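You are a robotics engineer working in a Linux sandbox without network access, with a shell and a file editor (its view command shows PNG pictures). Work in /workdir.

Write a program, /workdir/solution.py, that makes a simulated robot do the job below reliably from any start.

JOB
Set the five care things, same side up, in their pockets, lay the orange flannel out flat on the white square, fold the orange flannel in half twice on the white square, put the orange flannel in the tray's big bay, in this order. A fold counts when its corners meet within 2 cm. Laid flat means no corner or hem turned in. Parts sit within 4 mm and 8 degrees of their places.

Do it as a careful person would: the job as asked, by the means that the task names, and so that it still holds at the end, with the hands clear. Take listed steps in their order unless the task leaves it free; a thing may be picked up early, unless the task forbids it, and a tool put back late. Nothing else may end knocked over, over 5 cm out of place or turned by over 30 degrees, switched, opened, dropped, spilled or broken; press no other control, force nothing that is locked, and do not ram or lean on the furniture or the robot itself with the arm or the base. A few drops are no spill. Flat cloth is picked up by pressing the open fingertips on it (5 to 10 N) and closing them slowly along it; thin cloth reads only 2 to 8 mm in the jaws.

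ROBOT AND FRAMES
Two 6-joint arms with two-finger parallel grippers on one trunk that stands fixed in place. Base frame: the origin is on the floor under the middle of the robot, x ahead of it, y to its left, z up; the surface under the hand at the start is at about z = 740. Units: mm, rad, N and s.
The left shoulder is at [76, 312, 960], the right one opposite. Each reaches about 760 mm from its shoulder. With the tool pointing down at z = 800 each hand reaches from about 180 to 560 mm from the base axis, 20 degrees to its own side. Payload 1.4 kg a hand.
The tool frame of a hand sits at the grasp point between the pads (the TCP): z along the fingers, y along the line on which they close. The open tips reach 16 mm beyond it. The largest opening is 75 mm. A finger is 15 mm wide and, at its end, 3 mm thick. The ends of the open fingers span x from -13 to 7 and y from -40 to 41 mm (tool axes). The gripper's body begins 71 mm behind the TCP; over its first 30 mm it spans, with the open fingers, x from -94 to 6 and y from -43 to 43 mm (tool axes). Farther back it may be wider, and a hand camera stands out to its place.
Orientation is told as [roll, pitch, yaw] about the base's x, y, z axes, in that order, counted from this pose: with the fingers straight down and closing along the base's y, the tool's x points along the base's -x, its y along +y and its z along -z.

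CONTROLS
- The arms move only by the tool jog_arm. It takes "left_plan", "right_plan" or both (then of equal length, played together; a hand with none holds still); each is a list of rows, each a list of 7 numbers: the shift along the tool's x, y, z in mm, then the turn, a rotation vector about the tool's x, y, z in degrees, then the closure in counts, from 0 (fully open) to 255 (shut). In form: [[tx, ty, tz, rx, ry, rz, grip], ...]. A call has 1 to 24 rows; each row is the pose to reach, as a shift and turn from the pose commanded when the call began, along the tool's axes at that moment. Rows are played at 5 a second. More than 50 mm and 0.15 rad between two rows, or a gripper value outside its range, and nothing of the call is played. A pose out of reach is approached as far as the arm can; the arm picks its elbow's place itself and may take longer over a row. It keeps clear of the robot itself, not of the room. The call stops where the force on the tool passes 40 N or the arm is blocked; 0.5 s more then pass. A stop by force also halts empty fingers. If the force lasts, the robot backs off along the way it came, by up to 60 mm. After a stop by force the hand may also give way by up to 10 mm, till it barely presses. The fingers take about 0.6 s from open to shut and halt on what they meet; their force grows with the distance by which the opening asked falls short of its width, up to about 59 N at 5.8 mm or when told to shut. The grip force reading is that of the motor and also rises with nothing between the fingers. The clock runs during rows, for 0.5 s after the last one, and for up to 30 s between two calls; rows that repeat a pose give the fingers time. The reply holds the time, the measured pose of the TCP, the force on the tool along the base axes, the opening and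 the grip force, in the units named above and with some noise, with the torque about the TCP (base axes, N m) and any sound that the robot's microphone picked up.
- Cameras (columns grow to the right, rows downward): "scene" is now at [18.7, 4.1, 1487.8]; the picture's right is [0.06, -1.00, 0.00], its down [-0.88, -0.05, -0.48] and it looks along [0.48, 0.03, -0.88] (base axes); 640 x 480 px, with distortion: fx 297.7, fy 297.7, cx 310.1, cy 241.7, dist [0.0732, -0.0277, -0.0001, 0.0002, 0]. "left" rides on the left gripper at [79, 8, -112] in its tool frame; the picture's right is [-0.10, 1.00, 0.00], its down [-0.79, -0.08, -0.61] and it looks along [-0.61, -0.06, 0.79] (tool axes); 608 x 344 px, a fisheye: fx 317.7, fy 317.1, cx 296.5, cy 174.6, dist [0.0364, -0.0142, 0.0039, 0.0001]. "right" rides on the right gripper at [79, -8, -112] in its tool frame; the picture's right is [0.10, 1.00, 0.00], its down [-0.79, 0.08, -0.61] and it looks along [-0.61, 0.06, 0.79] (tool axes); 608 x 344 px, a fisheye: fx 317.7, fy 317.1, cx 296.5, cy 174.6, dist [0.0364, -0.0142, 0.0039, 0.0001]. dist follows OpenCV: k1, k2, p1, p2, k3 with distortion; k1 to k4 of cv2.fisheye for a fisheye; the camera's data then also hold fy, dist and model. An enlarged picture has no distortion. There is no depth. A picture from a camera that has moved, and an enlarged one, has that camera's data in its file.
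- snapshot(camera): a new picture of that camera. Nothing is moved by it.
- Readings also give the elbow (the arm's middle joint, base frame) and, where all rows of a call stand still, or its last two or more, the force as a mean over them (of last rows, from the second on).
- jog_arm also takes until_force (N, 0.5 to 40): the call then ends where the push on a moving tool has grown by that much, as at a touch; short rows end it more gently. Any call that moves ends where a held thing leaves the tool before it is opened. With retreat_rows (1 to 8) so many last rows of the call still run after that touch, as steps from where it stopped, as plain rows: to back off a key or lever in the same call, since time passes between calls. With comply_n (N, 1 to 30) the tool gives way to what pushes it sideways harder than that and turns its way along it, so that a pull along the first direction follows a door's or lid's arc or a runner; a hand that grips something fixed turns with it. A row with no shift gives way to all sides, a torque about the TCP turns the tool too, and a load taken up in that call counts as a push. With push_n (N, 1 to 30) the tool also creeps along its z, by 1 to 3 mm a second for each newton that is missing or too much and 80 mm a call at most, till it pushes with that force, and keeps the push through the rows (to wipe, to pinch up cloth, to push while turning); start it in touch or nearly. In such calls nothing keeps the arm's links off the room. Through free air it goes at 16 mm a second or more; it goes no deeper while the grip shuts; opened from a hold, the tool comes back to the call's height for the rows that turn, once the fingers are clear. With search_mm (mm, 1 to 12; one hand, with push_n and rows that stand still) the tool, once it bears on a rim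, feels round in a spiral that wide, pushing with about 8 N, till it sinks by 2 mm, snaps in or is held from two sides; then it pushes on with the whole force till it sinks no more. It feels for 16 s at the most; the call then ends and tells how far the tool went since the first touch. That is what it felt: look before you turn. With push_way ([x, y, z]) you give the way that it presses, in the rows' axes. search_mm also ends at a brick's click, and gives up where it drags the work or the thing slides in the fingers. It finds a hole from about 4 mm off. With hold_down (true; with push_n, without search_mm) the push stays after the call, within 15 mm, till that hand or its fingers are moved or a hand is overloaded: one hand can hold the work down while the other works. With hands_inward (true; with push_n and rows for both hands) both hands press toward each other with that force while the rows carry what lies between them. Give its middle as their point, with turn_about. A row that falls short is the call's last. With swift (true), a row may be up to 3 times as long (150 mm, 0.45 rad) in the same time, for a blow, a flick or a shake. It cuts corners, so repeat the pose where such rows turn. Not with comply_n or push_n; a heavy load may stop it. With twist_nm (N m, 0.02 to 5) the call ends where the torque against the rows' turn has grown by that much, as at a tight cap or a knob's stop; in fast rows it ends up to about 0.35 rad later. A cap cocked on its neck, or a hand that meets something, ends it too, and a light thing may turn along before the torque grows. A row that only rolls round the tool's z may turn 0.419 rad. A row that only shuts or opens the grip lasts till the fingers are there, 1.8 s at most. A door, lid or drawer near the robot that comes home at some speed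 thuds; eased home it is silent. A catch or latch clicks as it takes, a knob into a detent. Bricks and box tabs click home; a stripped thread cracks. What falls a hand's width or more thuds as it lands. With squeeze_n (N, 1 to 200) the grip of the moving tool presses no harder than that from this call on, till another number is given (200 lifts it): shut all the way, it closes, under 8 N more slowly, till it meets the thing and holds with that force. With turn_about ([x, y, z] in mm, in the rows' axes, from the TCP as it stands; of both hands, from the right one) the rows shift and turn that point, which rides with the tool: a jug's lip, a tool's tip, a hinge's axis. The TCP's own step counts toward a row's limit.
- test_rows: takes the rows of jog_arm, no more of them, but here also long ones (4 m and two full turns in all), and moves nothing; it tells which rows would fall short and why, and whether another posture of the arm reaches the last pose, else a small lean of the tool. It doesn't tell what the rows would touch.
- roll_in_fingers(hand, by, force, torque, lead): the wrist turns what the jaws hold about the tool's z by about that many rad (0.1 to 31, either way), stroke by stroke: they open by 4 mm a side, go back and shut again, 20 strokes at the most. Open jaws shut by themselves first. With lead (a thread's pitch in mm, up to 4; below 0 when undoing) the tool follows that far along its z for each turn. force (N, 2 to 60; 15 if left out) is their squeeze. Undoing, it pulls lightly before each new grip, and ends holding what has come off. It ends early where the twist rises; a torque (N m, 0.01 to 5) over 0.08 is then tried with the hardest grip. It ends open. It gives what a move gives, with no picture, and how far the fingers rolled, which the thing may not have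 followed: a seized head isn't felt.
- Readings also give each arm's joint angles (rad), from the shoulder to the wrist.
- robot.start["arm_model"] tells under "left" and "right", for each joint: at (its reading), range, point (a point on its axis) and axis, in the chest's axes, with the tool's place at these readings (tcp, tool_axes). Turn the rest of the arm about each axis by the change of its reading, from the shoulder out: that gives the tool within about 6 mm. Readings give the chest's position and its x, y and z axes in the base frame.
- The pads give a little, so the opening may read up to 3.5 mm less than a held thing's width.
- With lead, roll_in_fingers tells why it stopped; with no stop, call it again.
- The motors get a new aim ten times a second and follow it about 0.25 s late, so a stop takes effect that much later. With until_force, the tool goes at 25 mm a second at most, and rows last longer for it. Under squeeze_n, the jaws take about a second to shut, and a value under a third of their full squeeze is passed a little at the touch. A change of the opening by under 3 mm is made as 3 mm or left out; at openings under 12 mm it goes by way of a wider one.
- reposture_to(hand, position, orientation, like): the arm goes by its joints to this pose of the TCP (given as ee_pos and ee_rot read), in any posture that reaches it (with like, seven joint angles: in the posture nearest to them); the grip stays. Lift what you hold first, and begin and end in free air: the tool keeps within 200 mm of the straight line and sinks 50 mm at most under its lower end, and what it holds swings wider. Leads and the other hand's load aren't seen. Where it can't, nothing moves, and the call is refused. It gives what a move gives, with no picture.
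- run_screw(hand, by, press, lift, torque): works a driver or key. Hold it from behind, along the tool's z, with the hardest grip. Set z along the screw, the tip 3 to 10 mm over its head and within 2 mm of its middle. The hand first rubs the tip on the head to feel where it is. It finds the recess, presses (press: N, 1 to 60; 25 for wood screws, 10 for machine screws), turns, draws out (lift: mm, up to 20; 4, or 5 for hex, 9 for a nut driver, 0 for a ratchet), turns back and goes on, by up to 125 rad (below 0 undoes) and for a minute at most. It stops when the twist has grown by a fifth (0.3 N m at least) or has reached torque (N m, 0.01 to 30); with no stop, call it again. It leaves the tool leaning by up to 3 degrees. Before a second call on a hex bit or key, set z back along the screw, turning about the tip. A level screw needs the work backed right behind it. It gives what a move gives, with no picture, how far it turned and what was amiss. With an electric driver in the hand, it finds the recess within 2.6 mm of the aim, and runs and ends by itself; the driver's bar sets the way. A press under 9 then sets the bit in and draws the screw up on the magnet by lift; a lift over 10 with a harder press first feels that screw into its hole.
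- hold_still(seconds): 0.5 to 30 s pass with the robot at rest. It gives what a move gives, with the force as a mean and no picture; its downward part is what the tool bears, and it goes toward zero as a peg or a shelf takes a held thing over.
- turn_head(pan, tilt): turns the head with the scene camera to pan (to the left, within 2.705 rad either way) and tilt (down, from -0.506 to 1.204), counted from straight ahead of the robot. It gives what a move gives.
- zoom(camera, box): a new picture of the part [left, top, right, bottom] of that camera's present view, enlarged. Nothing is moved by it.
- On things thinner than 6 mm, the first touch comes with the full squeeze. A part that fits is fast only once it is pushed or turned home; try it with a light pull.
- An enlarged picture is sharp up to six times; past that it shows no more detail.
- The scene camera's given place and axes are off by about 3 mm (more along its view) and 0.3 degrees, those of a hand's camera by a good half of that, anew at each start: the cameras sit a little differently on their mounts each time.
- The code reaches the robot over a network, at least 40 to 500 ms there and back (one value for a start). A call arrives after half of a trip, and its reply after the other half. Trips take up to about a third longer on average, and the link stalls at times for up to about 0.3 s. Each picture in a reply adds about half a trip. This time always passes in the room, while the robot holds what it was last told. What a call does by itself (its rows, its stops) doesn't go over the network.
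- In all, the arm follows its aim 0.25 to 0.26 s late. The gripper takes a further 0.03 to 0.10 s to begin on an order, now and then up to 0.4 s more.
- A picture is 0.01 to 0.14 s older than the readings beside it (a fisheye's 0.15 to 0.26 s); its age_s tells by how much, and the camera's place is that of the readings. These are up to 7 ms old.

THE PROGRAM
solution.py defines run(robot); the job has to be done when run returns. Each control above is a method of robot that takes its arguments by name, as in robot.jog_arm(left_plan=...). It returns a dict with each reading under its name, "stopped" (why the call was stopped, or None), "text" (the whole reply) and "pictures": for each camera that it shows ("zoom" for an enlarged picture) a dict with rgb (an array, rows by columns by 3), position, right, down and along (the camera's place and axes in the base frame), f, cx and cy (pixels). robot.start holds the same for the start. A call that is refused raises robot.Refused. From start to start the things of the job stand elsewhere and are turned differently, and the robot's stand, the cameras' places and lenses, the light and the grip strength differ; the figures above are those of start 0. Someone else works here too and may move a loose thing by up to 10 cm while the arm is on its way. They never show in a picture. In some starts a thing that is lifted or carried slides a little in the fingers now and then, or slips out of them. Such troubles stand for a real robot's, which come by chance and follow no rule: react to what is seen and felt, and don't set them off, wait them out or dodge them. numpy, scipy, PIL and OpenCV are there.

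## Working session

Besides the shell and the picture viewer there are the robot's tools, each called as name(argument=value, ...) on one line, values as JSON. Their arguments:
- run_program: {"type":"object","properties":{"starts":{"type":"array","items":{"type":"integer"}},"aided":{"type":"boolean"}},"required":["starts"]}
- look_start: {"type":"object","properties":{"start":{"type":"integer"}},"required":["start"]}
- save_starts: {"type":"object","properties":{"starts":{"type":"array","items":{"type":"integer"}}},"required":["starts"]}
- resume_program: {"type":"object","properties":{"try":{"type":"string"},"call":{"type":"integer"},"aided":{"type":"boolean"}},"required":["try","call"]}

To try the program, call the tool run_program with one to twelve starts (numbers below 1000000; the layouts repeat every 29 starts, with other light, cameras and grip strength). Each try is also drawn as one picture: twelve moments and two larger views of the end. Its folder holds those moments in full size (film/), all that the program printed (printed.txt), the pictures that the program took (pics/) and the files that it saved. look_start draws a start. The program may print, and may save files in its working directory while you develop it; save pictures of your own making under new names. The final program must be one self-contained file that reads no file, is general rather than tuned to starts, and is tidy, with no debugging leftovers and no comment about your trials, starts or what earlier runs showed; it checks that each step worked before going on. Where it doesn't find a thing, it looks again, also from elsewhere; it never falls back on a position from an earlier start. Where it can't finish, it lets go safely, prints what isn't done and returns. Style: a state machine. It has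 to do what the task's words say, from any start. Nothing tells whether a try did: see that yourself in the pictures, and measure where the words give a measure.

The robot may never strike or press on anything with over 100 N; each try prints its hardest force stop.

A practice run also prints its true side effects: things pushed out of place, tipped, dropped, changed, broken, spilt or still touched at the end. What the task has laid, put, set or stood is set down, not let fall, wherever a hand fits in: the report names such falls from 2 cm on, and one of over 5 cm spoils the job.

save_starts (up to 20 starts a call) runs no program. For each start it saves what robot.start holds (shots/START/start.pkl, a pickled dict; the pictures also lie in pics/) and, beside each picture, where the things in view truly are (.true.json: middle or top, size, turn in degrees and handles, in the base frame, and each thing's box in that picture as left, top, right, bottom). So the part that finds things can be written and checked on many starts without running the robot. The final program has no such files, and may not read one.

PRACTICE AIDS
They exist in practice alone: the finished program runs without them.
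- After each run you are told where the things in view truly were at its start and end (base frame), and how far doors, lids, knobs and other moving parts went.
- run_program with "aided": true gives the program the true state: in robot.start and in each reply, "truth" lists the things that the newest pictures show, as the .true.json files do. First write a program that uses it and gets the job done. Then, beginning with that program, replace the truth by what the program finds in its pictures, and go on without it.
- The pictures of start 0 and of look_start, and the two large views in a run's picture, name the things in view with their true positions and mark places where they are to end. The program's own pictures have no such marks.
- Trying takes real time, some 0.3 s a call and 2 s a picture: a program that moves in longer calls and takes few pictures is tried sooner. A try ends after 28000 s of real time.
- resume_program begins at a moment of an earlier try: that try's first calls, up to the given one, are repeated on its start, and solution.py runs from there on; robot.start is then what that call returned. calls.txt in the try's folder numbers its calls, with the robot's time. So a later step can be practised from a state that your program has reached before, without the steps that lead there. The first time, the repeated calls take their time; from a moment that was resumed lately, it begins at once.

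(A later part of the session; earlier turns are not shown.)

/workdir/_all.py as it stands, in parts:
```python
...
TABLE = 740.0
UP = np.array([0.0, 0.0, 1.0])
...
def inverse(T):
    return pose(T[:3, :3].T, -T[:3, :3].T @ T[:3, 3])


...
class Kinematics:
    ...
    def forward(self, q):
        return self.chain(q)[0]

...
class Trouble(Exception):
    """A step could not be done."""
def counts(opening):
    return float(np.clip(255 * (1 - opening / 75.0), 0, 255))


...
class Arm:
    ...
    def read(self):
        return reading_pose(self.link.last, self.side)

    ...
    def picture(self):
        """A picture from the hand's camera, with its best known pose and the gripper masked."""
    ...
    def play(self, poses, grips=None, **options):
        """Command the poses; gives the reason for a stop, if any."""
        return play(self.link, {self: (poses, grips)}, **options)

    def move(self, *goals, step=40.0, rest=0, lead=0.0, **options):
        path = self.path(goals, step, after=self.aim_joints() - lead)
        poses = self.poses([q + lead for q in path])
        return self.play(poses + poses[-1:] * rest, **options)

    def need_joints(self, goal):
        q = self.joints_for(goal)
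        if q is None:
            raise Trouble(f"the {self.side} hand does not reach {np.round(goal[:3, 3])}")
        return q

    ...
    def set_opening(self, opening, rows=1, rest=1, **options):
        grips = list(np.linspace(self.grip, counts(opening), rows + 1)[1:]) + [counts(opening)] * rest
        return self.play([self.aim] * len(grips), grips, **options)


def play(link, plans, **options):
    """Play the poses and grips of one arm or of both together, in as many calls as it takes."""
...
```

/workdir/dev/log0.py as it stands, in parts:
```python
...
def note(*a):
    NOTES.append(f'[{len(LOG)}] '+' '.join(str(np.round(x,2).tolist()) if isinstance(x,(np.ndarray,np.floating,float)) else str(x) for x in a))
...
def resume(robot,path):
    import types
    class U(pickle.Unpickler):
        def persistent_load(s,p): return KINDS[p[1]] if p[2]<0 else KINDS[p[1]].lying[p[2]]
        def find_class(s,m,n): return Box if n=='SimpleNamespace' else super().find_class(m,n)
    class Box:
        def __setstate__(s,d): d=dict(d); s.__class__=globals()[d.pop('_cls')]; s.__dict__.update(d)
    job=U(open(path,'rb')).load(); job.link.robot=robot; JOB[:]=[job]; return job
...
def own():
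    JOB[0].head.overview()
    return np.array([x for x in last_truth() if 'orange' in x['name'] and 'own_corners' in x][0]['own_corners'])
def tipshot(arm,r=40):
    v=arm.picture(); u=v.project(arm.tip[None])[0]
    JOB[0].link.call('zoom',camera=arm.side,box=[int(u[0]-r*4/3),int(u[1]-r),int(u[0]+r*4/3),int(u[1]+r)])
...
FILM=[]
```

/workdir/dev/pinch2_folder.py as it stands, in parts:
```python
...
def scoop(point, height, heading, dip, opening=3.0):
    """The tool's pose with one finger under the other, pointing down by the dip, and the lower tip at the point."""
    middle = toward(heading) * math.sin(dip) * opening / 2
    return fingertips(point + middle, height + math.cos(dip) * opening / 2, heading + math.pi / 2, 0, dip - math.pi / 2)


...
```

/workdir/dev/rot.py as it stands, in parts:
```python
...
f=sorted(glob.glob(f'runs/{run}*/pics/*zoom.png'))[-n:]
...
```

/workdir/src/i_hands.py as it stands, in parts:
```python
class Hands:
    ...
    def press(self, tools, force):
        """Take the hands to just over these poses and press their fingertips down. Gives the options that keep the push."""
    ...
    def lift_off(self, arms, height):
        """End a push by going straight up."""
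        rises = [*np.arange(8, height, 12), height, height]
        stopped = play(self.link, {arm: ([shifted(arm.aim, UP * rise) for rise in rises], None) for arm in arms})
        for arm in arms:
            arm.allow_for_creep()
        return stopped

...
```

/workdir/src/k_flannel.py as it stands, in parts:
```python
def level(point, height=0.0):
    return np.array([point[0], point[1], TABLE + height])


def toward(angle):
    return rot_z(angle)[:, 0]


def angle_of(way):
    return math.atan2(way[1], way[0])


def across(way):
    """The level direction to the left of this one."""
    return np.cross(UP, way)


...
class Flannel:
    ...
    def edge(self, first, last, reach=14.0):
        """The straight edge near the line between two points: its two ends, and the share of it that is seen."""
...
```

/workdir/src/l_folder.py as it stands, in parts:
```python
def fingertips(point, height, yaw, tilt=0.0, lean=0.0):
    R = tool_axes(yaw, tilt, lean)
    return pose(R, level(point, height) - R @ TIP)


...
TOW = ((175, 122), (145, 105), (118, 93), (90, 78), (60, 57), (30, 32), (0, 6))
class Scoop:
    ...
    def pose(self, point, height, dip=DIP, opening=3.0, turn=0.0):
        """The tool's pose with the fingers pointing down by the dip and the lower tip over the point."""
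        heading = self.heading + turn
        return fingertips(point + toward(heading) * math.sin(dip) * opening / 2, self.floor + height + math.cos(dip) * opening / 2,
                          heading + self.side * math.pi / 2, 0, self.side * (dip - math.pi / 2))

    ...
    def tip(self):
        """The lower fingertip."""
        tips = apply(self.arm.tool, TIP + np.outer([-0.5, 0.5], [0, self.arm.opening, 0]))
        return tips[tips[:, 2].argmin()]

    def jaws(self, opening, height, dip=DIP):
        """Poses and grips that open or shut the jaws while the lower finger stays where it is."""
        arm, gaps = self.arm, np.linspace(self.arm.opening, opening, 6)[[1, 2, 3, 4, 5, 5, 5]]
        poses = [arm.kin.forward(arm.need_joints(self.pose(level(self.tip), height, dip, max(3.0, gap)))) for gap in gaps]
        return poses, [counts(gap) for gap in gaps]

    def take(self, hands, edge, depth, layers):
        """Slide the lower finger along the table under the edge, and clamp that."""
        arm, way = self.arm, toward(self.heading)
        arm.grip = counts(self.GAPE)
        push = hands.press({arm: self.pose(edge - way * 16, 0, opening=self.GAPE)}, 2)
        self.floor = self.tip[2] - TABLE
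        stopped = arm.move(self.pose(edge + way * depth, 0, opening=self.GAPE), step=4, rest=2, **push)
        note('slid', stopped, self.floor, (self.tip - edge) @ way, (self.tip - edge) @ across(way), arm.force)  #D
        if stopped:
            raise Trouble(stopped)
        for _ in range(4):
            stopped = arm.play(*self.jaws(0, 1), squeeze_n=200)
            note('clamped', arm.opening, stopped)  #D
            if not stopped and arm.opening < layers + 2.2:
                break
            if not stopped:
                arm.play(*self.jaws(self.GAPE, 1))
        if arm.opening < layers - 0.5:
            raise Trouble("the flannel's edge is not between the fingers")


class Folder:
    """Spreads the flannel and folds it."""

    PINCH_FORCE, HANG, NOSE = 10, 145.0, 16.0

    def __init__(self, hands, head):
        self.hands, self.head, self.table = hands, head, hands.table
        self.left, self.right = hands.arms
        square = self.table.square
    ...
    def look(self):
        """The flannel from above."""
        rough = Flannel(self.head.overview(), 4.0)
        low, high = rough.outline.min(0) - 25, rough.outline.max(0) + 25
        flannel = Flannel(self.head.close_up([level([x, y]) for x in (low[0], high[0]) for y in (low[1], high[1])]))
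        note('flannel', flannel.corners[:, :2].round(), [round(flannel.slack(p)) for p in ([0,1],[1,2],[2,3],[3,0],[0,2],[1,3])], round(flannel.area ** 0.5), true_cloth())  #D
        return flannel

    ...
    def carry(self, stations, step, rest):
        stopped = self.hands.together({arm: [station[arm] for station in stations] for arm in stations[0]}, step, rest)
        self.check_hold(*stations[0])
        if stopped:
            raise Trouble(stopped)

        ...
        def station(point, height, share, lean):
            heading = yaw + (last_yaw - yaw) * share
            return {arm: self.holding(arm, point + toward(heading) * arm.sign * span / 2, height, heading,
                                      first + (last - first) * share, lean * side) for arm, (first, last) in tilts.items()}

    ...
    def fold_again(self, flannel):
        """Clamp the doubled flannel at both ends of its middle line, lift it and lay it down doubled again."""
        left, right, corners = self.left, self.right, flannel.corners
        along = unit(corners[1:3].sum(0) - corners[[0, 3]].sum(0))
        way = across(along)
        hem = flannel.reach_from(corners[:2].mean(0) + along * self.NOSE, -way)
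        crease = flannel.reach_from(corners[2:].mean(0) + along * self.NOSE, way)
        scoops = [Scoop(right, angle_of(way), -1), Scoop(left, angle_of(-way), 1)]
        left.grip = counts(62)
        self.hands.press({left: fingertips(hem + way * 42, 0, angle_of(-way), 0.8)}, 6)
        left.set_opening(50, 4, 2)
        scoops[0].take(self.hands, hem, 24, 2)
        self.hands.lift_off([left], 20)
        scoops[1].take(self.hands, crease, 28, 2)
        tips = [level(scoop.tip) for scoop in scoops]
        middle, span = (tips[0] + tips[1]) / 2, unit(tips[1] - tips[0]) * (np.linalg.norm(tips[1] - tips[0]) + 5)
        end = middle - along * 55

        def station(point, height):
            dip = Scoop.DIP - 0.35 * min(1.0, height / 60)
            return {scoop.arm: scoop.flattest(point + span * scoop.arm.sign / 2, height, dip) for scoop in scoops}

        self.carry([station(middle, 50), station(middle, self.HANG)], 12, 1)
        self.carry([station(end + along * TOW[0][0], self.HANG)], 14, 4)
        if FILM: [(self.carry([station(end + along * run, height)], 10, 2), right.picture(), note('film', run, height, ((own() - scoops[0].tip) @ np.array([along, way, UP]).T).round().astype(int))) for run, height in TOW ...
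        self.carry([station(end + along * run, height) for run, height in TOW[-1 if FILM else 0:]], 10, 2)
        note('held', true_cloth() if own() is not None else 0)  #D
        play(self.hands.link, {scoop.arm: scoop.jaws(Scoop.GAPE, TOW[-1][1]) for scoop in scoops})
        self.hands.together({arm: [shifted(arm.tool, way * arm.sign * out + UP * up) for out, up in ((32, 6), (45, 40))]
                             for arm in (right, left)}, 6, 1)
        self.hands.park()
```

```bash
cd /workdir && cat src/e_arm.py src/i_hands.py src/z_main.py
```

```text
class Trouble(Exception):
    """A step could not be done."""


def counts(opening):
    return float(np.clip(255 * (1 - opening / 75.0), 0, 255))


TIP = np.array([3.0, 0.0, 16.0])


def tips_at(point, yaw, tilt=0.0):
    """The tool's pose with the middle between the fingertips at the point."""
    R = tool_axes(yaw, tilt)
    return pose(R, np.asarray(point, float) - R @ TIP)


class Arm:
    """One arm. Its readings are off by unknown joint and mount errors, which it learns from its
    camera; all poses given to it and by it are the corrected ones."""

    SPREAD = np.array([0.03] * 6 + [7.0] * 3 + [2.0] * 3 + [0.003] * 3)
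    FRICTION = np.array([0.002, 0.006, 0.005, 0.009, 0.01, 0.01])

    def __init__(self, link, side):
        self.link, self.side = link, side
        self.sign = 1 if side == "left" else -1
        self.kin = Kinematics(link.last, side)
        self.errors = np.zeros(len(self.SPREAD))
        self.sightings = []
        self.aim = self.read()
        self.mount = inverse(self.aim) @ View(link.last["pictures"][side]).T
        self.grip = counts(self.opening)
        self.offset, self.sense, self.table_colour = np.zeros(6), np.ones(6), None
        self.adrift, self.creep = False, -UP

    @property
    def opening(self):
        return self.link.last[self.side + "_opening"]

    @property
    def joints(self):
        return np.array(self.link.last[self.side + "_joint angles"])[self.kin.used]

    @property
    def force(self):
        last = self.link.last
        return np.array(last.get(self.side + "_mean force", last[self.side + "_contact_force"]))

    @property
    def tip(self):
        return apply(self.tool, TIP)

    def down(self):
        """The way down, in the axes of the next call's rows."""
        return (-self.aim[2, :3]).round(4).tolist()

    def read(self):
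        return reading_pose(self.link.last, self.side)

    def allow_for_creep(self):
        """A push moves the commanded pose on by a length that only the readings show."""
        self.aim = shifted(self.aim, self.creep * (self.creep @ (self.read()[:3, 3] - self.aim[:3, 3])))

    def renew_aim(self):
        """Stops and pushes leave the commanded pose uncertain; a move to a pose named outright makes it known again."""
        like = np.array(self.link.last[self.side + "_joint angles"], float)
        angles = Rotation.from_matrix(self.aim[:3, :3] @ TOOL_DOWN).as_euler("xyz")
        try:
            self.link.call("reposture_to", hand=self.side, position=self.aim[:3, 3].tolist(), orientation=angles.tolist(),
                           like=like.tolist())
        except self.link.robot.Refused as refusal:
            note('REFUSED', refusal)  #D
            return
        self.adrift = False

    def sag(self, q):
        """How the wrist gives under the gripper's weight."""
        T, points, axes = self.kin.chain(q)
        moments = (np.cross(points[5] + 40 * T[:3, 2] - points, -UP) * axes).sum(1)
        return moments * np.array([0, 0, 0, 8e-5, 4e-5, 0])

    def correction(self, q, errors, sag=None):
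        sag = self.sag(q) if sag is None else sag
        return pose(np.eye(3), errors[6:9]) @ self.kin.forward(q + errors[:6] + sag) @ inverse(self.kin.forward(q))

    @property
    def tool(self):
        return self.correction(self.joints, self.errors) @ self.read()

    def true_mount(self, errors):
        return nudged(self.mount, errors[9:])

    def picture(self):
        """A picture from the hand's camera, with its best known pose and the gripper masked."""
        view = View(self.link.call("snapshot", camera=self.side)["pictures"][self.side])
        view.joints, view.read = self.joints, view.T @ inverse(self.mount)
        view.mount = self.mount
        view.hidden = gripper_mask(view, self.opening)
        view.table = self.table_colour = table_colour(view, self.table_colour)
        self.place(view)
        return view

    def place(self, view):
        view.tool = self.correction(view.joints, self.errors) @ view.read
        view.T = view.tool @ self.true_mount(self.errors)

    def learn(self, view, camera, info):
        """Take in a measured camera pose (info: its weight, for shifts and turns about the tool)."""
        spread = np.linalg.inv(info + 1e-6 * np.eye(6)) * 2 + np.diag([0.7] * 3 + [0.002] * 3) ** 2
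        weight = np.linalg.cholesky(np.linalg.inv(spread)).T
        self.sightings.append((view.joints, self.sag(view.joints), view.read, camera, view.tool[:3, 3], weight))
        self.sightings = self.sightings[:8] + self.sightings[8:][-14:]
        for _ in range(2):
            info, pull = np.diag(self.SPREAD ** -2), -self.errors / self.SPREAD ** 2
            for q, sag, read, camera, about, weight in self.sightings:
                tool = self.correction(q, self.errors, sag) @ read
                expected = tool @ self.true_mount(self.errors)
                step = camera @ inverse(expected)
                miss = weight @ np.concatenate([apply(step, about) - about, rotvec(step[:3, :3])])
                R, lever = tool[:3, :3], about - expected[:3, 3]
                J = np.zeros((6, len(self.errors)))
                J[:, :6] = self.kin.jacobian(q + self.errors[:6])[1]
                J[:3, 6:9], J[:3, 9:12], J[3:, 12:] = np.eye(3), R, R
                J[:3, 12:] = np.cross(R.T, lever).T
                J = weight @ J
                trust = 1 / (1 + miss @ miss / 36) if len(self.sightings) > 3 else 1.0
                info += trust * J.T @ J
                pull += trust * J.T @ miss
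            self.errors = self.errors + np.linalg.solve(info, pull)

    def joints_for(self, goal):
        """The joint readings at which the tool truly stands at the goal, or None."""
        q = self.kin.solve(shifted(goal, -self.errors[6:9]), 0.1)
        if q is None:
            return None
        q = q - self.errors[:6] - self.sag(q)
        return q if q[2] > 0.3 and self.kin.within(q, 0.015) else None

    def bearing(self, point):
        return math.atan2(point[1] - self.kin.foot[1], point[0] - self.kin.foot[0])

    def easy_joints(self, goal, bend=0.55):
        """The joint angles at the goal if it is in reach with room to spare in the elbow and the wrist."""
        q = self.kin.solve(shifted(goal, -self.errors[6:9]))
        if q is None:
            return None
        q = q - self.errors[:6]
        return q if q[2] > bend and self.kin.within(q, 0.07) else None

    def comfortable(self, goal, bend=0.62):
        return self.easy_joints(goal, bend) is not None

    def least_tilt(self, points, yaw, most=0.85, least=0.0):
        """The smallest tilt about the level closing line at which the fingertips reach all the points."""
        for tilt in np.arange(least, most + 0.01, 0.05):
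            if all(self.comfortable(tips_at(p, yaw, tilt)) for p in points):
                return tilt
        return None

    def aim_joints(self):
        q = self.kin.solve(self.aim, 0.1)
        return self.joints if q is None else q

    def true_pose(self, q):
        return self.correction(q, self.errors) @ self.kin.forward(q)

    def path(self, goals, step, count=None, after=None):
        """Joint readings along straight lines through the goals, about `step` mm apart."""
        q0 = self.aim_joints() if after is None else after
        p0 = self.true_pose(q0)[:3, 3]
        rows = []
        for goal in goals:
            q1 = self.need_joints(goal)
            turns = [self.kin.forward(q0 + (q1 - q0) * s)[:3, :3] for s in np.linspace(0, 1, 5)]
            turn = 4 * max(np.linalg.norm(rotvec(a.T @ b)) for a, b in zip(turns, turns[1:]))
            n = count or max(1, math.ceil(np.linalg.norm(goal[:3, 3] - p0) / step), math.ceil(turn / min(0.13, step / 200)))
            for s in np.arange(1, n) / n:
                q = q0 + (q1 - q0) * s
                R = self.true_pose(q)[:3, :3]
                straight = self.joints_for(pose(R, p0 + (goal[:3, 3] - p0) * s))
                rows.append(q if straight is None else straight)
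            rows.append(q1)
            q0, p0 = q1, goal[:3, 3]
        return rows

    def poses(self, path):
        """The poses to command for a path, split where a step would be too long for one row."""
        poses, q0, T0 = [], self.aim_joints(), self.aim
        for q in path:
            T = self.kin.forward(q)
            n = max(math.ceil(np.linalg.norm(T[:3, 3] - T0[:3, 3]) / 47),
                    math.ceil(np.linalg.norm(rotvec(T0[:3, :3].T @ T[:3, :3])) / 0.14))
            poses += [self.kin.forward(q0 + (q - q0) * i / n) for i in range(1, n)] + [T]
            q0, T0 = q, T
        return poses

    def rows(self, poses, grips=None):
        grips = [self.grip] * len(poses) if grips is None else grips
        steps = [inverse(self.aim) @ T for T in poses]
        return [[round(float(v), 3) for v in (*D[:3, 3], *np.degrees(rotvec(D[:3, :3])), g)] for D, g in zip(steps, grips)]

    def play(self, poses, grips=None, **options):
        """Command the poses; gives the reason for a stop, if any."""
        return play(self.link, {self: (poses, grips)}, **options)

    def move(self, *goals, step=40.0, rest=0, lead=0.0, **options):
        path = self.path(goals, step, after=self.aim_joints() - lead)
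        poses = self.poses([q + lead for q in path])
        return self.play(poses + poses[-1:] * rest, **options)

    def need_joints(self, goal):
        q = self.joints_for(goal)
        if q is None:
            raise Trouble(f"the {self.side} hand does not reach {np.round(goal[:3, 3])}")
        return q

    def settle(self, goal, onward, tolerance=1.0, tries=4):
        """Come to rest right on the goal, about to go on toward the pose `onward`.

        Friction holds each joint back from its command by an amount that stays the same as long as
        it moves the same way. So the arm takes a run-up, and learns by how much the command must lead."""
        target = self.need_joints(goal)
        way = self.need_joints(between(goal, onward, 10 / np.linalg.norm(onward[:3, 3] - goal[:3, 3]))) - target
        self.sense = np.where(np.abs(way) > 0.0008, np.sign(way), self.sense)
        run_up = self.sense * np.maximum(np.abs(way) * 1.3, self.FRICTION * 2 + 0.005)
        for attempt in range(tries):
            stopped = self.play(self.poses([target + self.lead - run_up * s for s in (1, 1, 0.6, 0.3, 0.1, 0, 0, 0, 0)]))
            if stopped:
                raise Trouble(stopped)
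            reached = self.kin.solve(self.read(), 0.1)
            miss = inverse(goal) @ self.tool
            note('settle', miss[:3, 3], np.degrees(rotvec(miss[:3, :3])), (self.lead * 1000).round(), ((target - reached) * 1000).round(1), self.sense)  #D
            if reached is None or np.linalg.norm(miss[:2, 3]) + 0.4 * abs(miss[2, 3]) + 50 * np.linalg.norm(rotvec(miss[:3, :3])) < tolerance:
                return
            self.offset = self.offset + np.clip(target - reached, -0.03, 0.03) * (0.9 if attempt == 0 else 0.6)

    @property
    def lead(self):
        return self.offset + self.FRICTION * self.sense

    def glide(self, start, goal, step=5.0, rest=2, **options):
        """Go on in a straight line from where the arm has settled."""
        n = max(1, math.ceil(np.linalg.norm(goal[:3, 3] - start[:3, 3]) / step))
        path = [self.need_joints(between(start, goal, min(1, i / n))) + self.lead for i in range(1, n + 1 + rest)]
        return self.play(self.poses(path), **options)

    def set_opening(self, opening, rows=1, rest=1, **options):
        grips = list(np.linspace(self.grip, counts(opening), rows + 1)[1:]) + [counts(opening)] * rest
        return self.play([self.aim] * len(grips), grips, **options)


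def play(link, plans, **options):
    """Play the poses and grips of one arm or of both together, in as many calls as it takes."""
    length = max(len(poses) for poses, _ in plans.values())
    for first in range(0, length, 24):
        rows, ends = {}, {}
        for arm, (poses, grips) in plans.items():
            take = [min(i, len(poses) - 1) for i in range(first, min(length, first + 24))]
            rows[arm.side + "_plan"] = arm.rows([poses[i] for i in take], grips and [grips[i] for i in take])
            ends[arm] = poses[take[-1]]
        reply = link.call("jog_arm", **rows, **options)
        stopped = reply["stopped"] or ("a row fell short" if "hand out of reach" in reply["text"] else None)
        for arm, end in ends.items():
            arm.grip, arm.adrift = rows[arm.side + "_plan"][-1][6], arm.adrift or bool(stopped) or "push_n" in options
            if "push_n" in options:
                arm.creep = arm.aim[:3, :3] @ options["push_way"]
            arm.aim = arm.read() if stopped else end
            if "push_n" in options:
                arm.allow_for_creep()
        if stopped:
            return stopped
    return None


class Link:
    """The calls to the robot, and its newest readings."""

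    def __init__(self, robot):
        self.robot, self.last = robot, robot.start

    def call(self, name, **arguments):
        reply = getattr(self.robot, name)(**arguments)
        if "left_ee_pos" in reply:
            self.last = reply
        return reply
class Hands:
    """Moves of the two arms over the table, and what they learn from their own cameras."""

    TRAVEL = 85.0

    def __init__(self, link, table):
        self.link, self.table = link, table
        self.left, self.right = self.arms = [Arm(link, "left"), Arm(link, "right")]

    @staticmethod
    def parking(arm):
        return pose(tool_axes(arm.sign * 0.6), [225, arm.sign * 565, TABLE + 215])

    @staticmethod
    def lowest(arm, T):
        return apply(T, hand_points(arm.opening))[:, 2].min() - TABLE

    def raised(self, arm, T, height):
        """The pose lifted till no part of the hand is below the height, and drawn in if that is out of reach."""
        lift = UP * max(0.0, height - self.lowest(arm, T))
        inward = unit([*(arm.kin.foot - T[:2, 3]), 0])
        for draw in (0, 15, 30, 50, 80, 120):
            for pitch in (0, 0.15, 0.3, 0.5):
                goal = nudged(T, [*(lift + inward * draw), *(np.cross(UP, inward) * pitch)])
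                if arm.easy_joints(goal, 0.4) is not None:
                    return goal
        return T

    def way_to(self, arm, goal, height=TRAVEL):
        """Poses that lead the empty hand up, across and down to the goal."""
        here = arm.tool
        first, last = self.raised(arm, here, height), self.raised(arm, goal, height)
        a, b = arm.need_joints(first), arm.need_joints(last)
        across = [arm.true_pose(a + (b - a) * s) for s in np.linspace(0, 1, 2 + int(np.abs(b - a).max() / 0.3))[1:-1]]
        return [first] + [self.raised(arm, T, height) for T in across] + [last, goal]

    def travel(self, goals, rest=0, height=TRAVEL):
        """Take one empty hand, or both, to their goals."""
        plans = {}
        for arm, goal in goals.items():
            *way, end = self.way_to(arm, goal, height)
            path = arm.path(way, 45)
            plans[arm] = (arm.poses(path + arm.path([end], 20, after=path[-1])), None)
        stopped = play(self.link, {arm: (poses + poses[-1:] * rest, None) for arm, (poses, _) in plans.items()})
        if stopped:
            raise Trouble(stopped)

    def park(self, *arms):
        """Take the hands aside, the one that is farther out first."""
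        for arm in sorted(arms or self.arms, key=lambda arm: -arm.tip[0]):
            if np.linalg.norm(arm.tool[:3, 3] - self.parking(arm)[:3, 3]) > 40:
                self.travel({arm: self.parking(arm)}, 1)
                if arm.adrift:
                    arm.renew_aim()

    @staticmethod
    def back_off(arm, length):
        """Draw the fingers back along themselves, and a little up."""
        arm.play([shifted(arm.aim, (UP * 10 - arm.aim[:3, 2] * length) * s) for s in np.linspace(0.25, 1, 4)])

    def together(self, ways, step, rest=0, **options):
        """Move the hands through their goals in step with each other; gives the reason for a stop, if any."""
        count = max(math.ceil(len(arm.path(way, step)) / len(way)) for arm, way in ways.items())
        plans = {arm: arm.poses(arm.path(way, step, count)) for arm, way in ways.items()}
        return play(self.link, {arm: (poses + poses[-1:] * rest, None) for arm, poses in plans.items()}, **options)

    def press(self, tools, force):
        """Take the hands to just over these poses and press their fingertips down. Gives the options that keep the push."""
        for arm in sorted(tools, key=lambda arm: tools[arm][0, 3]):
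            self.travel({arm: shifted(tools[arm], UP * 12)}, 3)
        options = dict(push_n=force, push_way=[0, 0, 1] if len(tools) > 1 else [*tools][0].down())
        aims = {arm: shifted(arm.aim, (tool[:3, 3] - arm.tool[:3, 3]) * [0.8, 0.8, 0]) for arm, tool in tools.items()}
        stopped = play(self.link, {arm: ([aim] * 8, None) for arm, aim in aims.items()}, **options)
        note('pressed', stopped, *[(arm.tip - apply(tool, TIP), arm.force) for arm, tool in tools.items()])  #D
        if stopped:
            raise Trouble(stopped)
        return options

    def draw(self, drags, force):
        """Press with the fingertips of one hand or of both, draw them along the table and lift them."""
        for drag in drags:
            drag.arm.grip = counts(drag.opening)
        options = self.press({drag.arm: drag.tool for drag in drags}, force)
        ends = {drag.arm: shifted(drag.tool, drag.shift + UP * (drag.arm.tool[2, 3] - drag.tool[2, 3])) for drag in drags}
        stopped = self.together({arm: [end] for arm, end in ends.items()}, 8, 3, **options)
        note('drawn', stopped, *[(arm.tool[:3, 3] - end[:3, 3], arm.force) for arm, end in ends.items()])  #D
        self.lift_off(ends, 55)

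    def lift_off(self, arms, height):
        """End a push by going straight up."""
        rises = [*np.arange(8, height, 12), height, height]
        stopped = play(self.link, {arm: ([shifted(arm.aim, UP * rise) for rise in rises], None) for arm in arms})
        for arm in arms:
            arm.allow_for_creep()
        return stopped

    def shove(self, drag):
        """Lower the fingertips behind something, push it along the table and take them away."""
        arm, above = drag.arm, shifted(drag.tool, UP * 30)
        arm.grip = counts(drag.opening)
        self.travel({arm: above})
        arm.settle(above, drag.tool, 3.0, 2)
        view = arm.picture()
        if drag.thing is None:
            self.sight_tray(arm, view)
        elif fit_thing(view, drag.thing.kind, drag.thing.T, (6, 6, 4, 0.02, 0.02, 0.15), 7.0)[1] < 0.3:
            raise Trouble(f"the {drag.thing.kind.name} is not where it was")
        arm.glide(above, drag.tool, until_force=8)
        note('behind', arm.tool[:3, 3] - drag.tool[:3, 3], self.link.last['stopped'])  #D
        if arm.tool[2, 3] - drag.tool[2, 3] < 7:
            arm.move(shifted(drag.tool, drag.shift), step=8, rest=3, lead=arm.offset, until_force=18 if drag.thing else 32)
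        note('shoved', arm.tool[:3, 3] - drag.tool[:3, 3] - drag.shift, self.link.last['stopped'], arm.force)  #D
        back = -unit(drag.shift) * 9
        arm.play([shifted(arm.aim, back + UP * h) for h in (0, 0, 12, 30)])

    def sight_tray(self, arm, view):
        camera = self.sight(arm, view, Edges())
        if camera is None:
            raise Trouble("the tray is not where it was")
        return camera

    def sight(self, arm, view, tape=TAPE, rough=False):
        """Measure the camera's pose against the tray and the square, and learn from it.
        Gives the measured pose, or None if too little of them was matched."""
        table = self.table
        hidden = hide_things(view, table.things, 12 if rough else 5)
        hidden |= cloth_mask(view, 4)

        def model(_, camera):
            return tape.moved(table.square) + tray_edges(table.tray, camera).moved(table.tray)

        def camera(x):
            return nudged(view.T, x, view.tool[:3, 3])

        spread = np.array([8, 8, 8, 0.06, 0.06, 0.06]) * (1 if rough else 0.4)
        reaches = (20, 16, 12) * rough + (10, 7, 5, 4, 3, 2, 1.5, 1, 1)
        x, info, share, count = fit_edges([(view, model, hidden)], lambda x, _: (np.eye(4), camera(x)), np.zeros(6),
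                                          lambda x: x / spread, reaches)
        note('sight', arm.side, x[:3], np.degrees(x[3:]), share, count)  #D
        if share < (0.55 if len(tape) else 0.4) or count < 60:
            return None
        measured = camera(x)
        arm.learn(view, measured, info)
        arm.place(view)
        return measured

    def calibrate(self, arm):
        """Look at the tray and the square from several postures, to learn the arm's errors."""
        square, tray = self.table.square[:3, 3], self.table.tray[:3, 3]
        own, other = (square, tray) if arm is self.left else (tray, square)
        middle = (2 * square + tray) / 3 if arm is self.left else (2 * square + tray) / 3 - [60, 0, 0]
        stations = [(own, 0, 0, 170), (own, -1.0, 0, 120), (own, 1.0, 0.1, 120), (own, 0.2, 0.45, 100),
                    (middle, 0.9 * arm.sign, 0, 110), (middle, -0.5 * arm.sign, 0.3, 110), (own, -0.3, -0.1, 150),
                    (own, 0.5, 0.2, 190), (own, -0.5, 0.2, 140)]
        for target, roll, tilt, height in stations:
            heading = arm.bearing(target) + roll
            goal = pose(tool_axes(heading, tilt), target + rot_z(heading) @ [-70 - 150 * tilt, 0, height])
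            inward = unit([*(arm.kin.foot - goal[:2, 3]), 0])
            goals = [shifted(goal, inward * d) for d in range(0, 200, 25)]
            goal = next((T for T in goals if arm.comfortable(T) and T[0, 3] > 230), None)
            if goal is not None and len(arm.sightings) < 6:
                self.travel({arm: goal}, 4, 100)
                self.sight(arm, arm.picture(), rough=len(arm.sightings) < 3)
        self.park(arm)
        if len(arm.sightings) < 3:
            raise Trouble(f"the {arm.side} hand's camera does not find the tray or the square")
class Job:
    """The state machine. Each state is a method that gives the next state, or None at the end."""

    LIMITS = {"find": 4, "plan": 60, "troubles": 14}

    def __init__(self, robot):
        self.link = Link(robot)
        self.head, self.hands = Head(self.link), Hands(self.link, None)
        self.table = self.survey = self.step = self.tray_home = None
        self.counts, self.drawn = {}, np.zeros(3)
        self.steps = ["set the care things in their pockets", "lay the flannel out flat", "fold the flannel once",
                      "fold the flannel again", "put the flannel in the bay"]

    def count(self, what, limit, complaint):
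        self.counts[what] = self.counts.get(what, 0) + 1
        if self.counts[what] > limit:
            raise Stuck(complaint)

    def run(self):
        state = self.find
        while state:
            note('STATE', state.__name__, self.link.last['time_s'])  #D
            try:
                state = state()
            except Stuck as reason:
                print(f"Not done: {'; '.join(self.steps)} ({reason}).")
                state = None

    def find(self):
        self.count("find", 3, "the tray or the square is not to be found")
        self.hands.park()
        fixtures = self.head.find_fixtures()
        if fixtures is None:
            return self.find
        self.table = self.hands.table = Table(*fixtures)
        self.survey = Survey(self.head, self.table)
        self.survey.all()
        for arm in self.hands.arms:
            self.hands.calibrate(arm)
        return self.plan

    def look(self):
        self.hands.park()
        self.survey.all()
        return self.plan

    def plan(self):
        self.count("plan", 26, "too many tries")
        things = [thing for thing in self.table.things if not thing.pocket]
        if not things:
            if len(self.table.things) == sum(len(kind.pockets) for kind in KINDS):
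                return self.put_tray_back
            self.count("missing", 3, "a care thing is not to be found")
            return self.look
        things.sort(key=lambda thing: KINDS.index(thing.kind.upright))
        self.step = Planner(self.table, self.hands.arms).next_step(things)
        if self.step is None:
            self.count("no way", 2, "a care thing is out of reach")
            return self.look
        self.hands.park(*[arm for arm in self.hands.arms if arm is not self.step.arm])
        return self.carry if isinstance(self.step, Leg) else self.drag

    def carry(self):
        leg = self.step
        note('LEG', leg.thing.kind.name, leg.arm.side, leg.grasps[0].tilt, leg.grasps[0].across, leg.pocket, leg.thing.T[:2, 3], leg.goal[:2, 3], leg.cost)  #D
        porter = Porter(self.hands, leg)
        try:
            porter.run()
        except Trouble as trouble:
            note('TROUBLE', trouble)  #D
            if porter.hold is None:
                self.table.mishaps.append((porter.origin[:2, 3], leg.headings[0]))
            porter.give_up()
        return self.look

    def drag(self):
        drag, table = self.step, self.table
        note('DRAG', drag.thing and drag.thing.kind.name, drag.on_top, drag.arm.side, drag.tool[:3, 3], drag.tool[:3, 2], drag.shift, drag.outcome[:2, 3])  #D
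        if drag.thing:
            table.mishaps.append((drag.thing.T[:2, 3], None))
            drag.thing.sure = False
        try:
            if drag.on_top:
                self.hands.draw([drag], 5)
            else:
                self.hands.shove(drag)
        except Trouble as trouble:
            note('TROUBLE', trouble)  #D
            return self.look
        if drag.thing:
            drag.thing.T = drag.outcome
            return self.look
        before = table.tray
        table.move_tray(drag.outcome)
        self.look()
        self.drawn += table.tray[:3, 3] - before[:3, 3]
        return self.plan

    def put_tray_back(self):
        if np.linalg.norm(self.drawn) > 25:
            self.step = Planner(self.table, self.hands.arms).tray_back(-self.drawn)
            if self.step:
                return self.drag
            note('CANNOT RESTORE', self.drawn)  #D
        self.steps.pop(0)
        return None


class Stuck(Exception):
    """The job can't be finished."""


def run(robot):
    Job(robot).run()
```

```bash
cd /workdir && cat src/b_kin.py && sed -n 1,177p src/f_scene.py
```

```text
class Kinematics:
    """One arm's chain of six turning joints, in the base frame."""

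    def __init__(self, start, side):
        model = start["arm_model"][side]
        self.used = [i for i, axis in enumerate(model["axis"]) if np.linalg.norm(axis) > 0.5]
        u, _, vt = np.linalg.svd(np.array(start["chest axes"], float).T)
        chest = pose(u @ vt, start["chest position"])
        self.at = np.array(model["at"])[self.used]
        self.range = np.array(model["range"])[self.used]
        self.points = apply(chest, np.array(model["point"])[self.used])
        self.axes = np.array([unit(a) for a in np.array(model["axis"])[self.used]]) @ chest[:3, :3].T
        u, _, vt = np.linalg.svd(np.array(model["tool_axes"], float).T)
        self.home = chest @ pose(u @ vt, model["tcp"])
        self.foot = self.points[0, :2]
        self.wrist = self.points[4] + self.axes[4] * ((self.points[5] - self.points[4]) @ self.axes[4])
        self.wrist_sense = np.sign(self.axes[1] @ np.cross(self.axes[4], self.axes[5]))

    def chain(self, q):
        """The tool's pose, and each joint's point and axis, at the joint angles q."""
        T, points, axes = np.eye(4), [], []
        for angle, point, axis in zip(q - self.at, self.points, self.axes):
            points.append(apply(T, point))
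            axes.append(T[:3, :3] @ axis)
            R = rot(axis * angle)
            T = T @ pose(R, point - R @ point)
        return T @ self.home, np.array(points), np.array(axes)

    def forward(self, q):
        return self.chain(q)[0]

    def jacobian(self, q):
        T, points, axes = self.chain(q)
        return T, np.hstack([np.cross(axes, T[:3, 3] - points), axes]).T

    def solve(self, goal, excess=0.0):
        """The joint angles that reach the pose with the elbow up, or None. The second to fourth
        joints are parallel, and the last two meet in the wrist."""
        (a1, n, a3, a4, a5, a6), (p1, p2, p3, p4) = self.axes, self.points[:4]
        move = goal @ inverse(self.home)
        wrist = apply(move, self.wrist)
        d1 = angle_about(a1, self.wrist - p1, wrist - p1)
        back = rot(-a1 * d1)
        R, wrist = back @ move[:3, :3], p1 + back @ (wrist - p1)
        d5 = (math.asin(np.clip(n @ R @ a6, -1, 1)) - math.asin(n @ a6)) * self.wrist_sense
        R5 = rot(a5 * d5)
        pitch = angle_about(n, R5 @ a6, R @ a6)
        Rn = rot(n * pitch)
        d6 = angle_about(a6, a5, R5.T @ Rn.T @ R @ a5)
        span = wrist - Rn @ (self.wrist - p4) - p2
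        upper, fore = p3 - p2, p4 - p3
        cosine = (span @ span - upper @ upper - fore @ fore) / (2 * math.sqrt((upper @ upper) * (fore @ fore)))
        if abs(cosine) > 1:
            return None
        bend = math.acos(cosine) - angle_about(n, upper, fore)
        d2 = angle_about(n, upper + rot(n * bend) @ fore, span)
        q = self.at + [d1, d2, bend * (n @ a3), (pitch - d2 - bend) * (n @ a4), d5, d6]
        middle = self.range.mean(1)
        q = middle + wrap(q - middle)
        return q if self.within(q, -excess) else None

    def within(self, q, margin):
        return (q > self.range[:, 0] + margin).all() and (q < self.range[:, 1] - margin).all()


def angle_about(axis, a, b):
    """The turn about the axis that takes a toward b."""
    cross = (a[1] * b[2] - a[2] * b[1], a[2] * b[0] - a[0] * b[2], a[0] * b[1] - a[1] * b[0])
    return math.atan2(axis @ cross, a @ b - (a @ axis) * (b @ axis))


def reading_pose(reply, side):
    R = Rotation.from_euler("xyz", reply[side + "_ee_rot"]).as_matrix() @ TOOL_DOWN
    return pose(R, reply[side + "_ee_pos"])


def tool_axes(yaw, tilt=0.0, lean=0.0):
    """Fingers down, turned by yaw, then pointed forward by tilt and to the left by lean."""
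    return rot_z(yaw) @ rot([lean, 0, 0]) @ rot([0, -tilt, 0]) @ TOOL_DOWN
def table_colour(view, otherwise=None):
    """The log colour of the blue table in a picture, if it shows enough of it."""
    colours = np.log(view.rgb[::3, ::3].reshape(-1, 3) + 4.0)
    blue = colours[(colours[:, 2] - colours[:, 0] > 0.25) & (colours[:, 1] > 3.4)]
    return np.median(blue, 0) if len(blue) > 1500 or otherwise is None else otherwise


def tints(view):
    """Red against green, blue against green and brightness, as logs, less those of the table."""
    if not hasattr(view, "tints"):
        c = np.log(cv2.GaussianBlur(view.rgb.astype(np.float32), (0, 0), 0.7) + 4) - np.float32(view.table)
        view.tints = np.dstack([c[..., 0] - c[..., 1], c[..., 2] - c[..., 1], c[..., 1]])
    return view.tints


def likeness(colours, tint, spread=(0.08, 0.09, 0.3)):
    """How near colours are to a range of tints, given by its two ends."""
    first, last = np.float32(tint) / np.float32(spread)
    off, span = colours / np.float32(spread) - first, last - first
    off = off - np.clip(off @ span / (span @ span), 0, 1)[..., None] * span
    return np.exp(-0.5 * (off ** 2).sum(-1))


def cloth_mask(view, grow=0):
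    colours = tints(view)
    mask = (colours[..., 0] > 0.6) & (colours[..., 1] < -0.68) & (colours[..., 0] - colours[..., 1] > 1.32)
    return cv2.dilate(np.uint8(mask) * 255, np.ones((2 * grow + 1,) * 2))


def ground_grid(low, high, z, step):
    x, y = np.meshgrid(np.arange(low[0], high[0], step), np.arange(low[1], high[1], step), indexing="ij")
    return np.dstack([x, y, np.full_like(x, z)])


def from_above(view, image, grid):
    """What an image of the view shows at the points of a grid; nought where they are out of sight."""
    pixels = view.project(grid)
    seen = view.inside(pixels, 0) & ((grid - view.T[:3, 3]) @ view.T[:3, 2] > 0)
    values = sample(image, pixels)
    values[~seen] = 0
    return values


def best_places(image, grid, size, corner, yaws, count, band=(-np.inf, -1.0), ring=(3.0, 11.0)):
    """Where a rounded rectangle is best filled (in a band of distances from its outline) and ringed by nothing."""
    step = grid[1, 0, 0] - grid[0, 0, 0]
    half = step * math.ceil((math.hypot(*size[:2]) / 2 + ring[1]) / step)
    patch = ground_grid((-half, -half), (half + step / 2, half + step / 2), 0, step)
    scores = []
    for yaw in yaws:
        d = plan_distance(patch @ rot_z(yaw), size, corner)
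        inner, outer = (d > band[0]) & (d < band[1]), (d > ring[0]) & (d < ring[1])
        kernel = np.float32(inner / inner.sum() - 0.8 * outer / outer.sum())
        scores.append(cv2.filter2D(image, -1, kernel, borderType=cv2.BORDER_CONSTANT))
    score, turn, places = np.max(scores, 0), np.argmax(scores, 0), []
    for _ in range(count):
        i = np.unravel_index(score.argmax(), score.shape)
        places.append((float(score[i]), grid[i][0], grid[i][1], yaws[turn[i]]))
        score[np.linalg.norm(grid - grid[i], axis=-1) < max(size[:2]) * 0.6] = -1
    return places


def likely_places(view, kind, low, high, count, base=0.0, step=2.0):
    """Poses within a region at which the picture has the colour and shape of the kind's top."""
    grid = ground_grid(low, high, TABLE + base + kind.height - 2, step)
    image = likeness(from_above(view, tints(view), grid), kind.tint)
    yaws = [0.0] if kind.round else np.arange(0, math.pi, math.pi / 24)
    return [flat_pose(x, y, yaw, TABLE + base)
            for score, x, y, yaw in best_places(image, grid, kind.size - 3, kind.corner - 1.5, yaws, count) if score > 0.06]


def fit_thing(view, kind, guess, spread=(6, 6, 0.01, 1e-4, 1e-4, 0.15), reach=5.0, above=-1.0, axes=np.eye(3)):
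    """Fit a thing's pose to a picture; gives the pose and how well it matches (0 to 1).
    spread: how far it may be off the guess, along and about the given axes."""
    scale = view.f[0] / np.linalg.norm(guess[:3, 3] - view.T[:3, 3])
    reaches = [max(1.0, scale * reach * share) for share in (1, 0.7, 0.5, 0.3, 0.2, 0.12, 0.1)]
    views = [(view, lambda thing, camera: kind.edges(thing, camera, above), getattr(view, "hidden", None))]
    middle = apply(guess, [0, 0, kind.grip])
    x, _, share, count = fit_edges(views, lambda x, i: (nudged(guess, x, middle), view.T), np.zeros(6),
                                   lambda x: (x.reshape(2, 3) @ axes).ravel() / spread, reaches)
    T = nudged(guess, x, middle)
    top = ground_grid((-0.3, -0.3), (0.31, 0.31), 1, 0.1).reshape(-1, 3) * kind.size
    colour = np.median(from_above(view, tints(view), apply(T, top)), 0)
    shade = 1.5 if view.model == "fisheye" else 0.45
    tint = min(1.0, 2 * float(likeness(colour, kind.tint, (0.13, 0.13, shade))))
    return T, share * tint * min(1.0, count / 25)


class Head:
    """The scene camera."""

    TABLE_LOW, TABLE_HIGH = (190.0, -720.0), (900.0, 720.0)

    def __init__(self, link):
        self.link, self.error, self.wide = link, np.eye(4), None

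    def overview(self):
        self.wide = View(self.link.call("snapshot", camera="scene")["pictures"]["scene"])
        self.wide.T = self.error @ self.wide.T
        self.wide.table = table_colour(self.wide)
        return self.wide

    def close_up(self, points):
        """An enlarged picture that shows all these points."""
        pixels = self.wide.project(np.asarray(points, float))
        low, high = pixels.min(0), pixels.max(0)
        half = min(79, math.ceil(max(14, *((high - low) / [8, 6] + 1)))) * np.array([4, 3])
        middle = np.clip((low + high) / 2, half, [640, 480] - half).round()
        box = [int(v) for v in (*(middle - half), *(middle + half))]
        view = View(self.link.call("zoom", camera="scene", box=box)["pictures"]["zoom"])
        view.T, view.table = self.error @ view.T, self.wide.table
        return view

    def close_up_of(self, T, size, margin=20):
        return self.close_up(apply(T, [[x * (size[0] / 2 + margin), y * (size[1] / 2 + margin), 10]
                                       for x in (-1, 1) for y in (-1, 1)]))

    def guess_tray(self):
        grid = ground_grid(self.TABLE_LOW, self.TABLE_HIGH, TABLE + 14, 5.0)
        image = likeness(from_above(self.wide, tints(self.wide), grid), TRAY_TINT, (0.09, 0.12, 0.5))
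        _, x, y, yaw = best_places(image, grid, TRAY_SIZE, 8, np.radians(np.arange(0, 180, 3.0)), 1, ring=(5, 25))[0]
        return flat_pose(x, y, yaw)

    def guess_square(self):
        grid = ground_grid(self.TABLE_LOW, self.TABLE_HIGH, TABLE, 4.0)
        bright = cv2.morphologyEx(np.log(self.wide.rgb.min(2) + np.float32(4)), cv2.MORPH_TOPHAT, np.ones((7, 7)))
        image = np.minimum(from_above(self.wide, bright, grid), 0.5)
        size = (SQUARE_OUTER, SQUARE_OUTER)
        _, x, y, yaw = best_places(image, grid, size, 0, np.radians(np.arange(-45, 45, 2.5)), 1, (-9, 2), (8, 16))[0]
        return flat_pose(x, y, yaw)

    @staticmethod
    def fit_flat(view, model, guess, reaches=(16, 12, 8, 6, 4, 3, 2, 1.5, 1), hidden=None):
        start = np.array([guess[0, 3], guess[1, 3], yaw_of(guess)])
        x, _, share, _ = fit_edges([(view, model, hidden)], lambda x, i: (flat_pose(*x), view.T), start,
                                   lambda x: (x - start) / [20, 20, 0.2], reaches)
        return flat_pose(*x), share

    def find_tray(self):
        """The tray's pose, how well it matches, and the picture it was fitted in."""
        guess = self.guess_tray()
        view = self.close_up_of(guess, TRAY_SIZE, 30)
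        fits = [self.fit_flat(view, tray_edges, guess @ pose(rot_z(turn), [0, 0, 0])) for turn in (0, math.pi)]
        return (*max(fits, key=lambda fit: fit[1]), view)

    def tape_edges(self, square, _):
        """The tape's edges, but for those behind the robot's own platform."""
        return TAPE[apply(square, TAPE.points)[:, 0] > self.TABLE_LOW[0] + 5]

    def find_square(self):
        guess = self.guess_square()
        view = self.close_up_of(guess, (SQUARE_OUTER, SQUARE_OUTER), 30)
        view.hidden = cloth_mask(view, 3)
        fits = [self.fit_flat(view, self.tape_edges, shifted(guess, [x, 0, 0]), (6, 4, 3, 2, 1.5, 1), view.hidden)
                for x in (0, -7, 7, -14, 14, -21, 21)]
        return (*max(fits, key=lambda fit: fit[1]), view)

    def find_fixtures(self):
        """The poses of the tray and of the square, or None. Their known sizes correct the camera's tilt and height."""
        self.overview()
        tray, tray_share, tray_view = self.find_tray()
        square, square_share, square_view = self.find_square()
        note('fixtures', tray[:2, 3], tray_share, square[:2, 3], math.degrees(yaw_of(square)), square_share)  #D
        if tray_share < 0.45 or square_share < 0.45:
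            return None
        views = [(tray_view, tray_edges, None), (square_view, self.tape_edges, square_view.hidden)]
        start = np.array([*tray[:2, 3], yaw_of(tray), *square[:2, 3], yaw_of(square), 0, 0, 0])
        pivot = (tray[:3, 3] + square[:3, 3]) / 2

        def camera_error(x):
            return nudged(np.eye(4), [0, 0, x[6], x[7], x[8], 0], pivot)

        x = fit_edges(views, lambda x, i: (flat_pose(*x[3 * i:3 * i + 3]), camera_error(x) @ views[i][0].T), start,
                      lambda x: (x - start) / [10, 10, 0.1, 10, 10, 0.1, 4, 0.005, 0.005], (2, 1.5, 1, 1))[0]
        self.error = camera_error(x) @ self.error
        note('camera', x[:2], x[3:5], math.degrees(x[5]), x[6], np.degrees(x[7:]))  #D
        return flat_pose(*x[:3]), flat_pose(*x[3:6])
```

```bash
cd /workdir && cat dev/cs.sh dev/n.sh dev/show2.py dev/rot.py dev/mk.sh && cat >> dev/log0.py <<'EOF'
def resume_any(robot,pattern):
    import glob
    p=np.array(list(robot.start['pictures'].values())[0]['position']); best=None
    for path in glob.glob('/workdir/runs/'+pattern):
        j=resume(robot,path); d=np.linalg.norm((inverse(j.head.error)@j.head.wide.T)[:3,3]-p)
        if best is None or d<best[0]: best=(d,path)
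    note('resumed',best[1][14:],best[0]); return resume(robot,best[1])
EOF
python3 - <<'EOF'
import re
p='/workdir/src/l_folder.py'; s=open(p).read()
old=s[s.index("    def take(self, hands, edge, depth, layers):"):s.index("class Folder:")]
new='''    def slide_under(self, hands, edge, depth, gape):
        """Slide the lower finger along the table under the edge."""
        arm, way = self.arm, toward(self.heading)
        arm.grip = counts(gape)
        push = hands.press({arm: self.pose(edge - way * 18, 0, opening=gape)}, 2)
        self.floor = self.tip[2] - TABLE
        if FILM: tipshot(arm, 70)  #D
        stopped = arm.move(self.pose(edge + way * depth, 0, opening=gape), step=4, rest=2, **push)
        note('slid', stopped, self.floor, (self.tip - edge) @ way, (self.tip - edge) @ across(way), arm.force)  #D
        if FILM: tipshot(arm, 70)  #D
        if stopped:
            raise Trouble(stopped)

    def clamp(self, height, layers):
        """Shut the jaws at this height."""
        arm = self.arm
        for _ in range(4):
            stopped = arm.play(*self.jaws(0, height), squeeze_n=200)
            note('clamped', arm.opening, stopped)  #D
            if not stopped and arm.opening < layers + 2.2:
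                break
            if not stopped:
                arm.play(*self.jaws(self.GAPE, height))
        if FILM: tipshot(arm, 70)  #D
        if arm.opening < layers - 0.5:
            raise Trouble("the flannel's edge is not between the fingers")


'''
s=s.replace(old,new)
old=s[s.index("        left.grip = counts(62)\n"):s.index("        tips = [level(scoop.tip) for scoop in scoops]")]
new='''        left.grip = counts(75)
        self.hands.press({left: fingertips(hem + way * 34, 0, angle_of(-way), 0.8)}, 6)
        shove = level(left.tip) - (hem + way * 34)
        left.set_opening(50, 7, 2)
        scoops[0].slide_under(self.hands, hem + shove, 22, 44)
        scoops[0].clamp(18, 2)
        self.hands.lift_off([left], 20)
        scoops[1].slide_under(self.hands, crease + shove * 0.7, 28, 34)
        scoops[1].clamp(3, 2)
'''
s=s.replace(old,new)
s=s.replace("""        if FILM: [(self.carry([station(end + along * run, height)], 10, 2), right.picture(), note('film', run, height, ((own() - scoops[0].tip) @ np.array([along, way, UP]).T).round().astype(int))) for run, height in TOW]  #D
        self.carry([station(end + along * run, height) for run, height in TOW[-1 if FILM else 0:]], 10, 2)
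""","""        note('hang', ((own() - scoops[0].tip) @ np.array([along, way, UP]).T).round().astype(int))  #D
        if FILM: tipshot(right, 70)  #D
        self.carry([station(end + along * run, height) for run, height in TOW], 10, 2)
""")
s=s.replace('''        poses = [arm.kin.forward(arm.need_joints(self.pose(level(self.tip), height, dip, max(3.0, gap)))) for gap in gaps]
''','''        heights = np.linspace(self.tip[2] - TABLE - self.floor, height, 4)[[1, 2, 3, 3, 3, 3, 3]]
        poses = [arm.kin.forward(arm.need_joints(self.pose(level(self.tip), h, dip, max(3.0, gap)))) for h, gap in zip(heights, gaps)]
''')
open(p,'w').write(s)
EOF
cat > dev/c2.py <<'EOF'
@guarded
def run(robot):
    j=resume_any(robot,'074_*/ck_turned.pkl'); f=j.folder; FILM.append(1)
    f.fold_again(f.look()); f.look()
EOF
dev/mk.sh dev/log0.py src/z_main.py dev/c2.py
```

```text
#!/bin/bash
for d in /workdir/runs/$1*; do echo -n "$(basename $d): "; grep -E "${2:-PAR|clamped|TRUE[12]|Error|Trouble|uneven}" $d/notes.txt | grep -v "^ " | sed -E 's/^\[[0-9]+\] //; s/flannel \[\[[^T]*\]\] \[[^T]*\] /fl /; s/ at \[.*//; s/ None$//; s/stopped in row.*/STOP/; s/\.0([],])/\1/g; s/, /,/g' | cut -c1-140 | tr '\n' '|'; echo; done
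#!/bin/bash
# n.sh run-glob include-regex [n]
for d in /workdir/runs/$1*/; do echo "== $(basename $d)"; grep -E "$2" $d/notes.txt | sed 's/, /,/g' | cut -c1-${4:-135} | tail -${3:-60}; done
import sys,glob,cv2,numpy as np
# show2.py ncols width  run:pats:slice ...
n=int(sys.argv[1]); W=int(sys.argv[2]); fs=[]
for a in sys.argv[3:]:
    run,pat,sl=a.split('/')
    for d in sorted(glob.glob(f'/workdir/runs/{run}*/')):
        fs+=sorted([f for p in pat.split(',') for f in glob.glob(d+f'pics/*{p}.png')],key=lambda f:int(f.split('/')[-1].split('_')[0]))[eval('np.s_['+sl+']')]
H=max(int(cv2.imread(f).shape[0]*W/cv2.imread(f).shape[1]) for f in fs); ims=[]
for f in fs:
    im=cv2.imread(f); k=min(W/im.shape[1],H/im.shape[0]); im=cv2.resize(im,None,fx=k,fy=k,interpolation=cv2.INTER_AREA)[:H,:W]
    im=np.clip(255*(im/255.)**0.8,0,255).astype(np.uint8)
    o=np.zeros((H,W,3),np.uint8); o[:im.shape[0],:im.shape[1]]=im
    cv2.putText(o,f.split('/')[-3].split('start')[1]+':'+f.split('/')[-1][:-4],(4,14),0,.45,(0,255,255),1); ims.append(o)
while len(ims)%n: ims.append(ims[0]*0)
cv2.imwrite('/workdir/v/o.png',np.vstack([np.hstack(ims[i:i+n]) for i in range(0,len(ims),n)]))
import sys,glob
from PIL import Image
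run,n,ang=sys.argv[1],int(sys.argv[2]),int(sys.argv[3]); w=int(sys.argv[4]) if len(sys.argv)>4 else 480
f=sorted(glob.glob(f'runs/{run}*/pics/*zoom.png'))[-n:]
ims=[Image.open(x).rotate(ang,expand=True) for x in f]; ims=[i.resize((w,w*i.height//i.width)) for i in ims]
c=min(n,3); h=ims[0].height; o=Image.new('RGB',(w*c,h*((n+c-1)//c)))
for i,m in enumerate(ims): o.paste(m,(w*(i%c),h*(i//c)))
o.save('v/o.png')
#!/bin/bash
cd /workdir; (for f in src/[a-y]_*.py; do cat $f; echo; echo; done; for f in "$@"; do cat $f; echo; done) > solution.py
python3 -m py_compile solution.py
```

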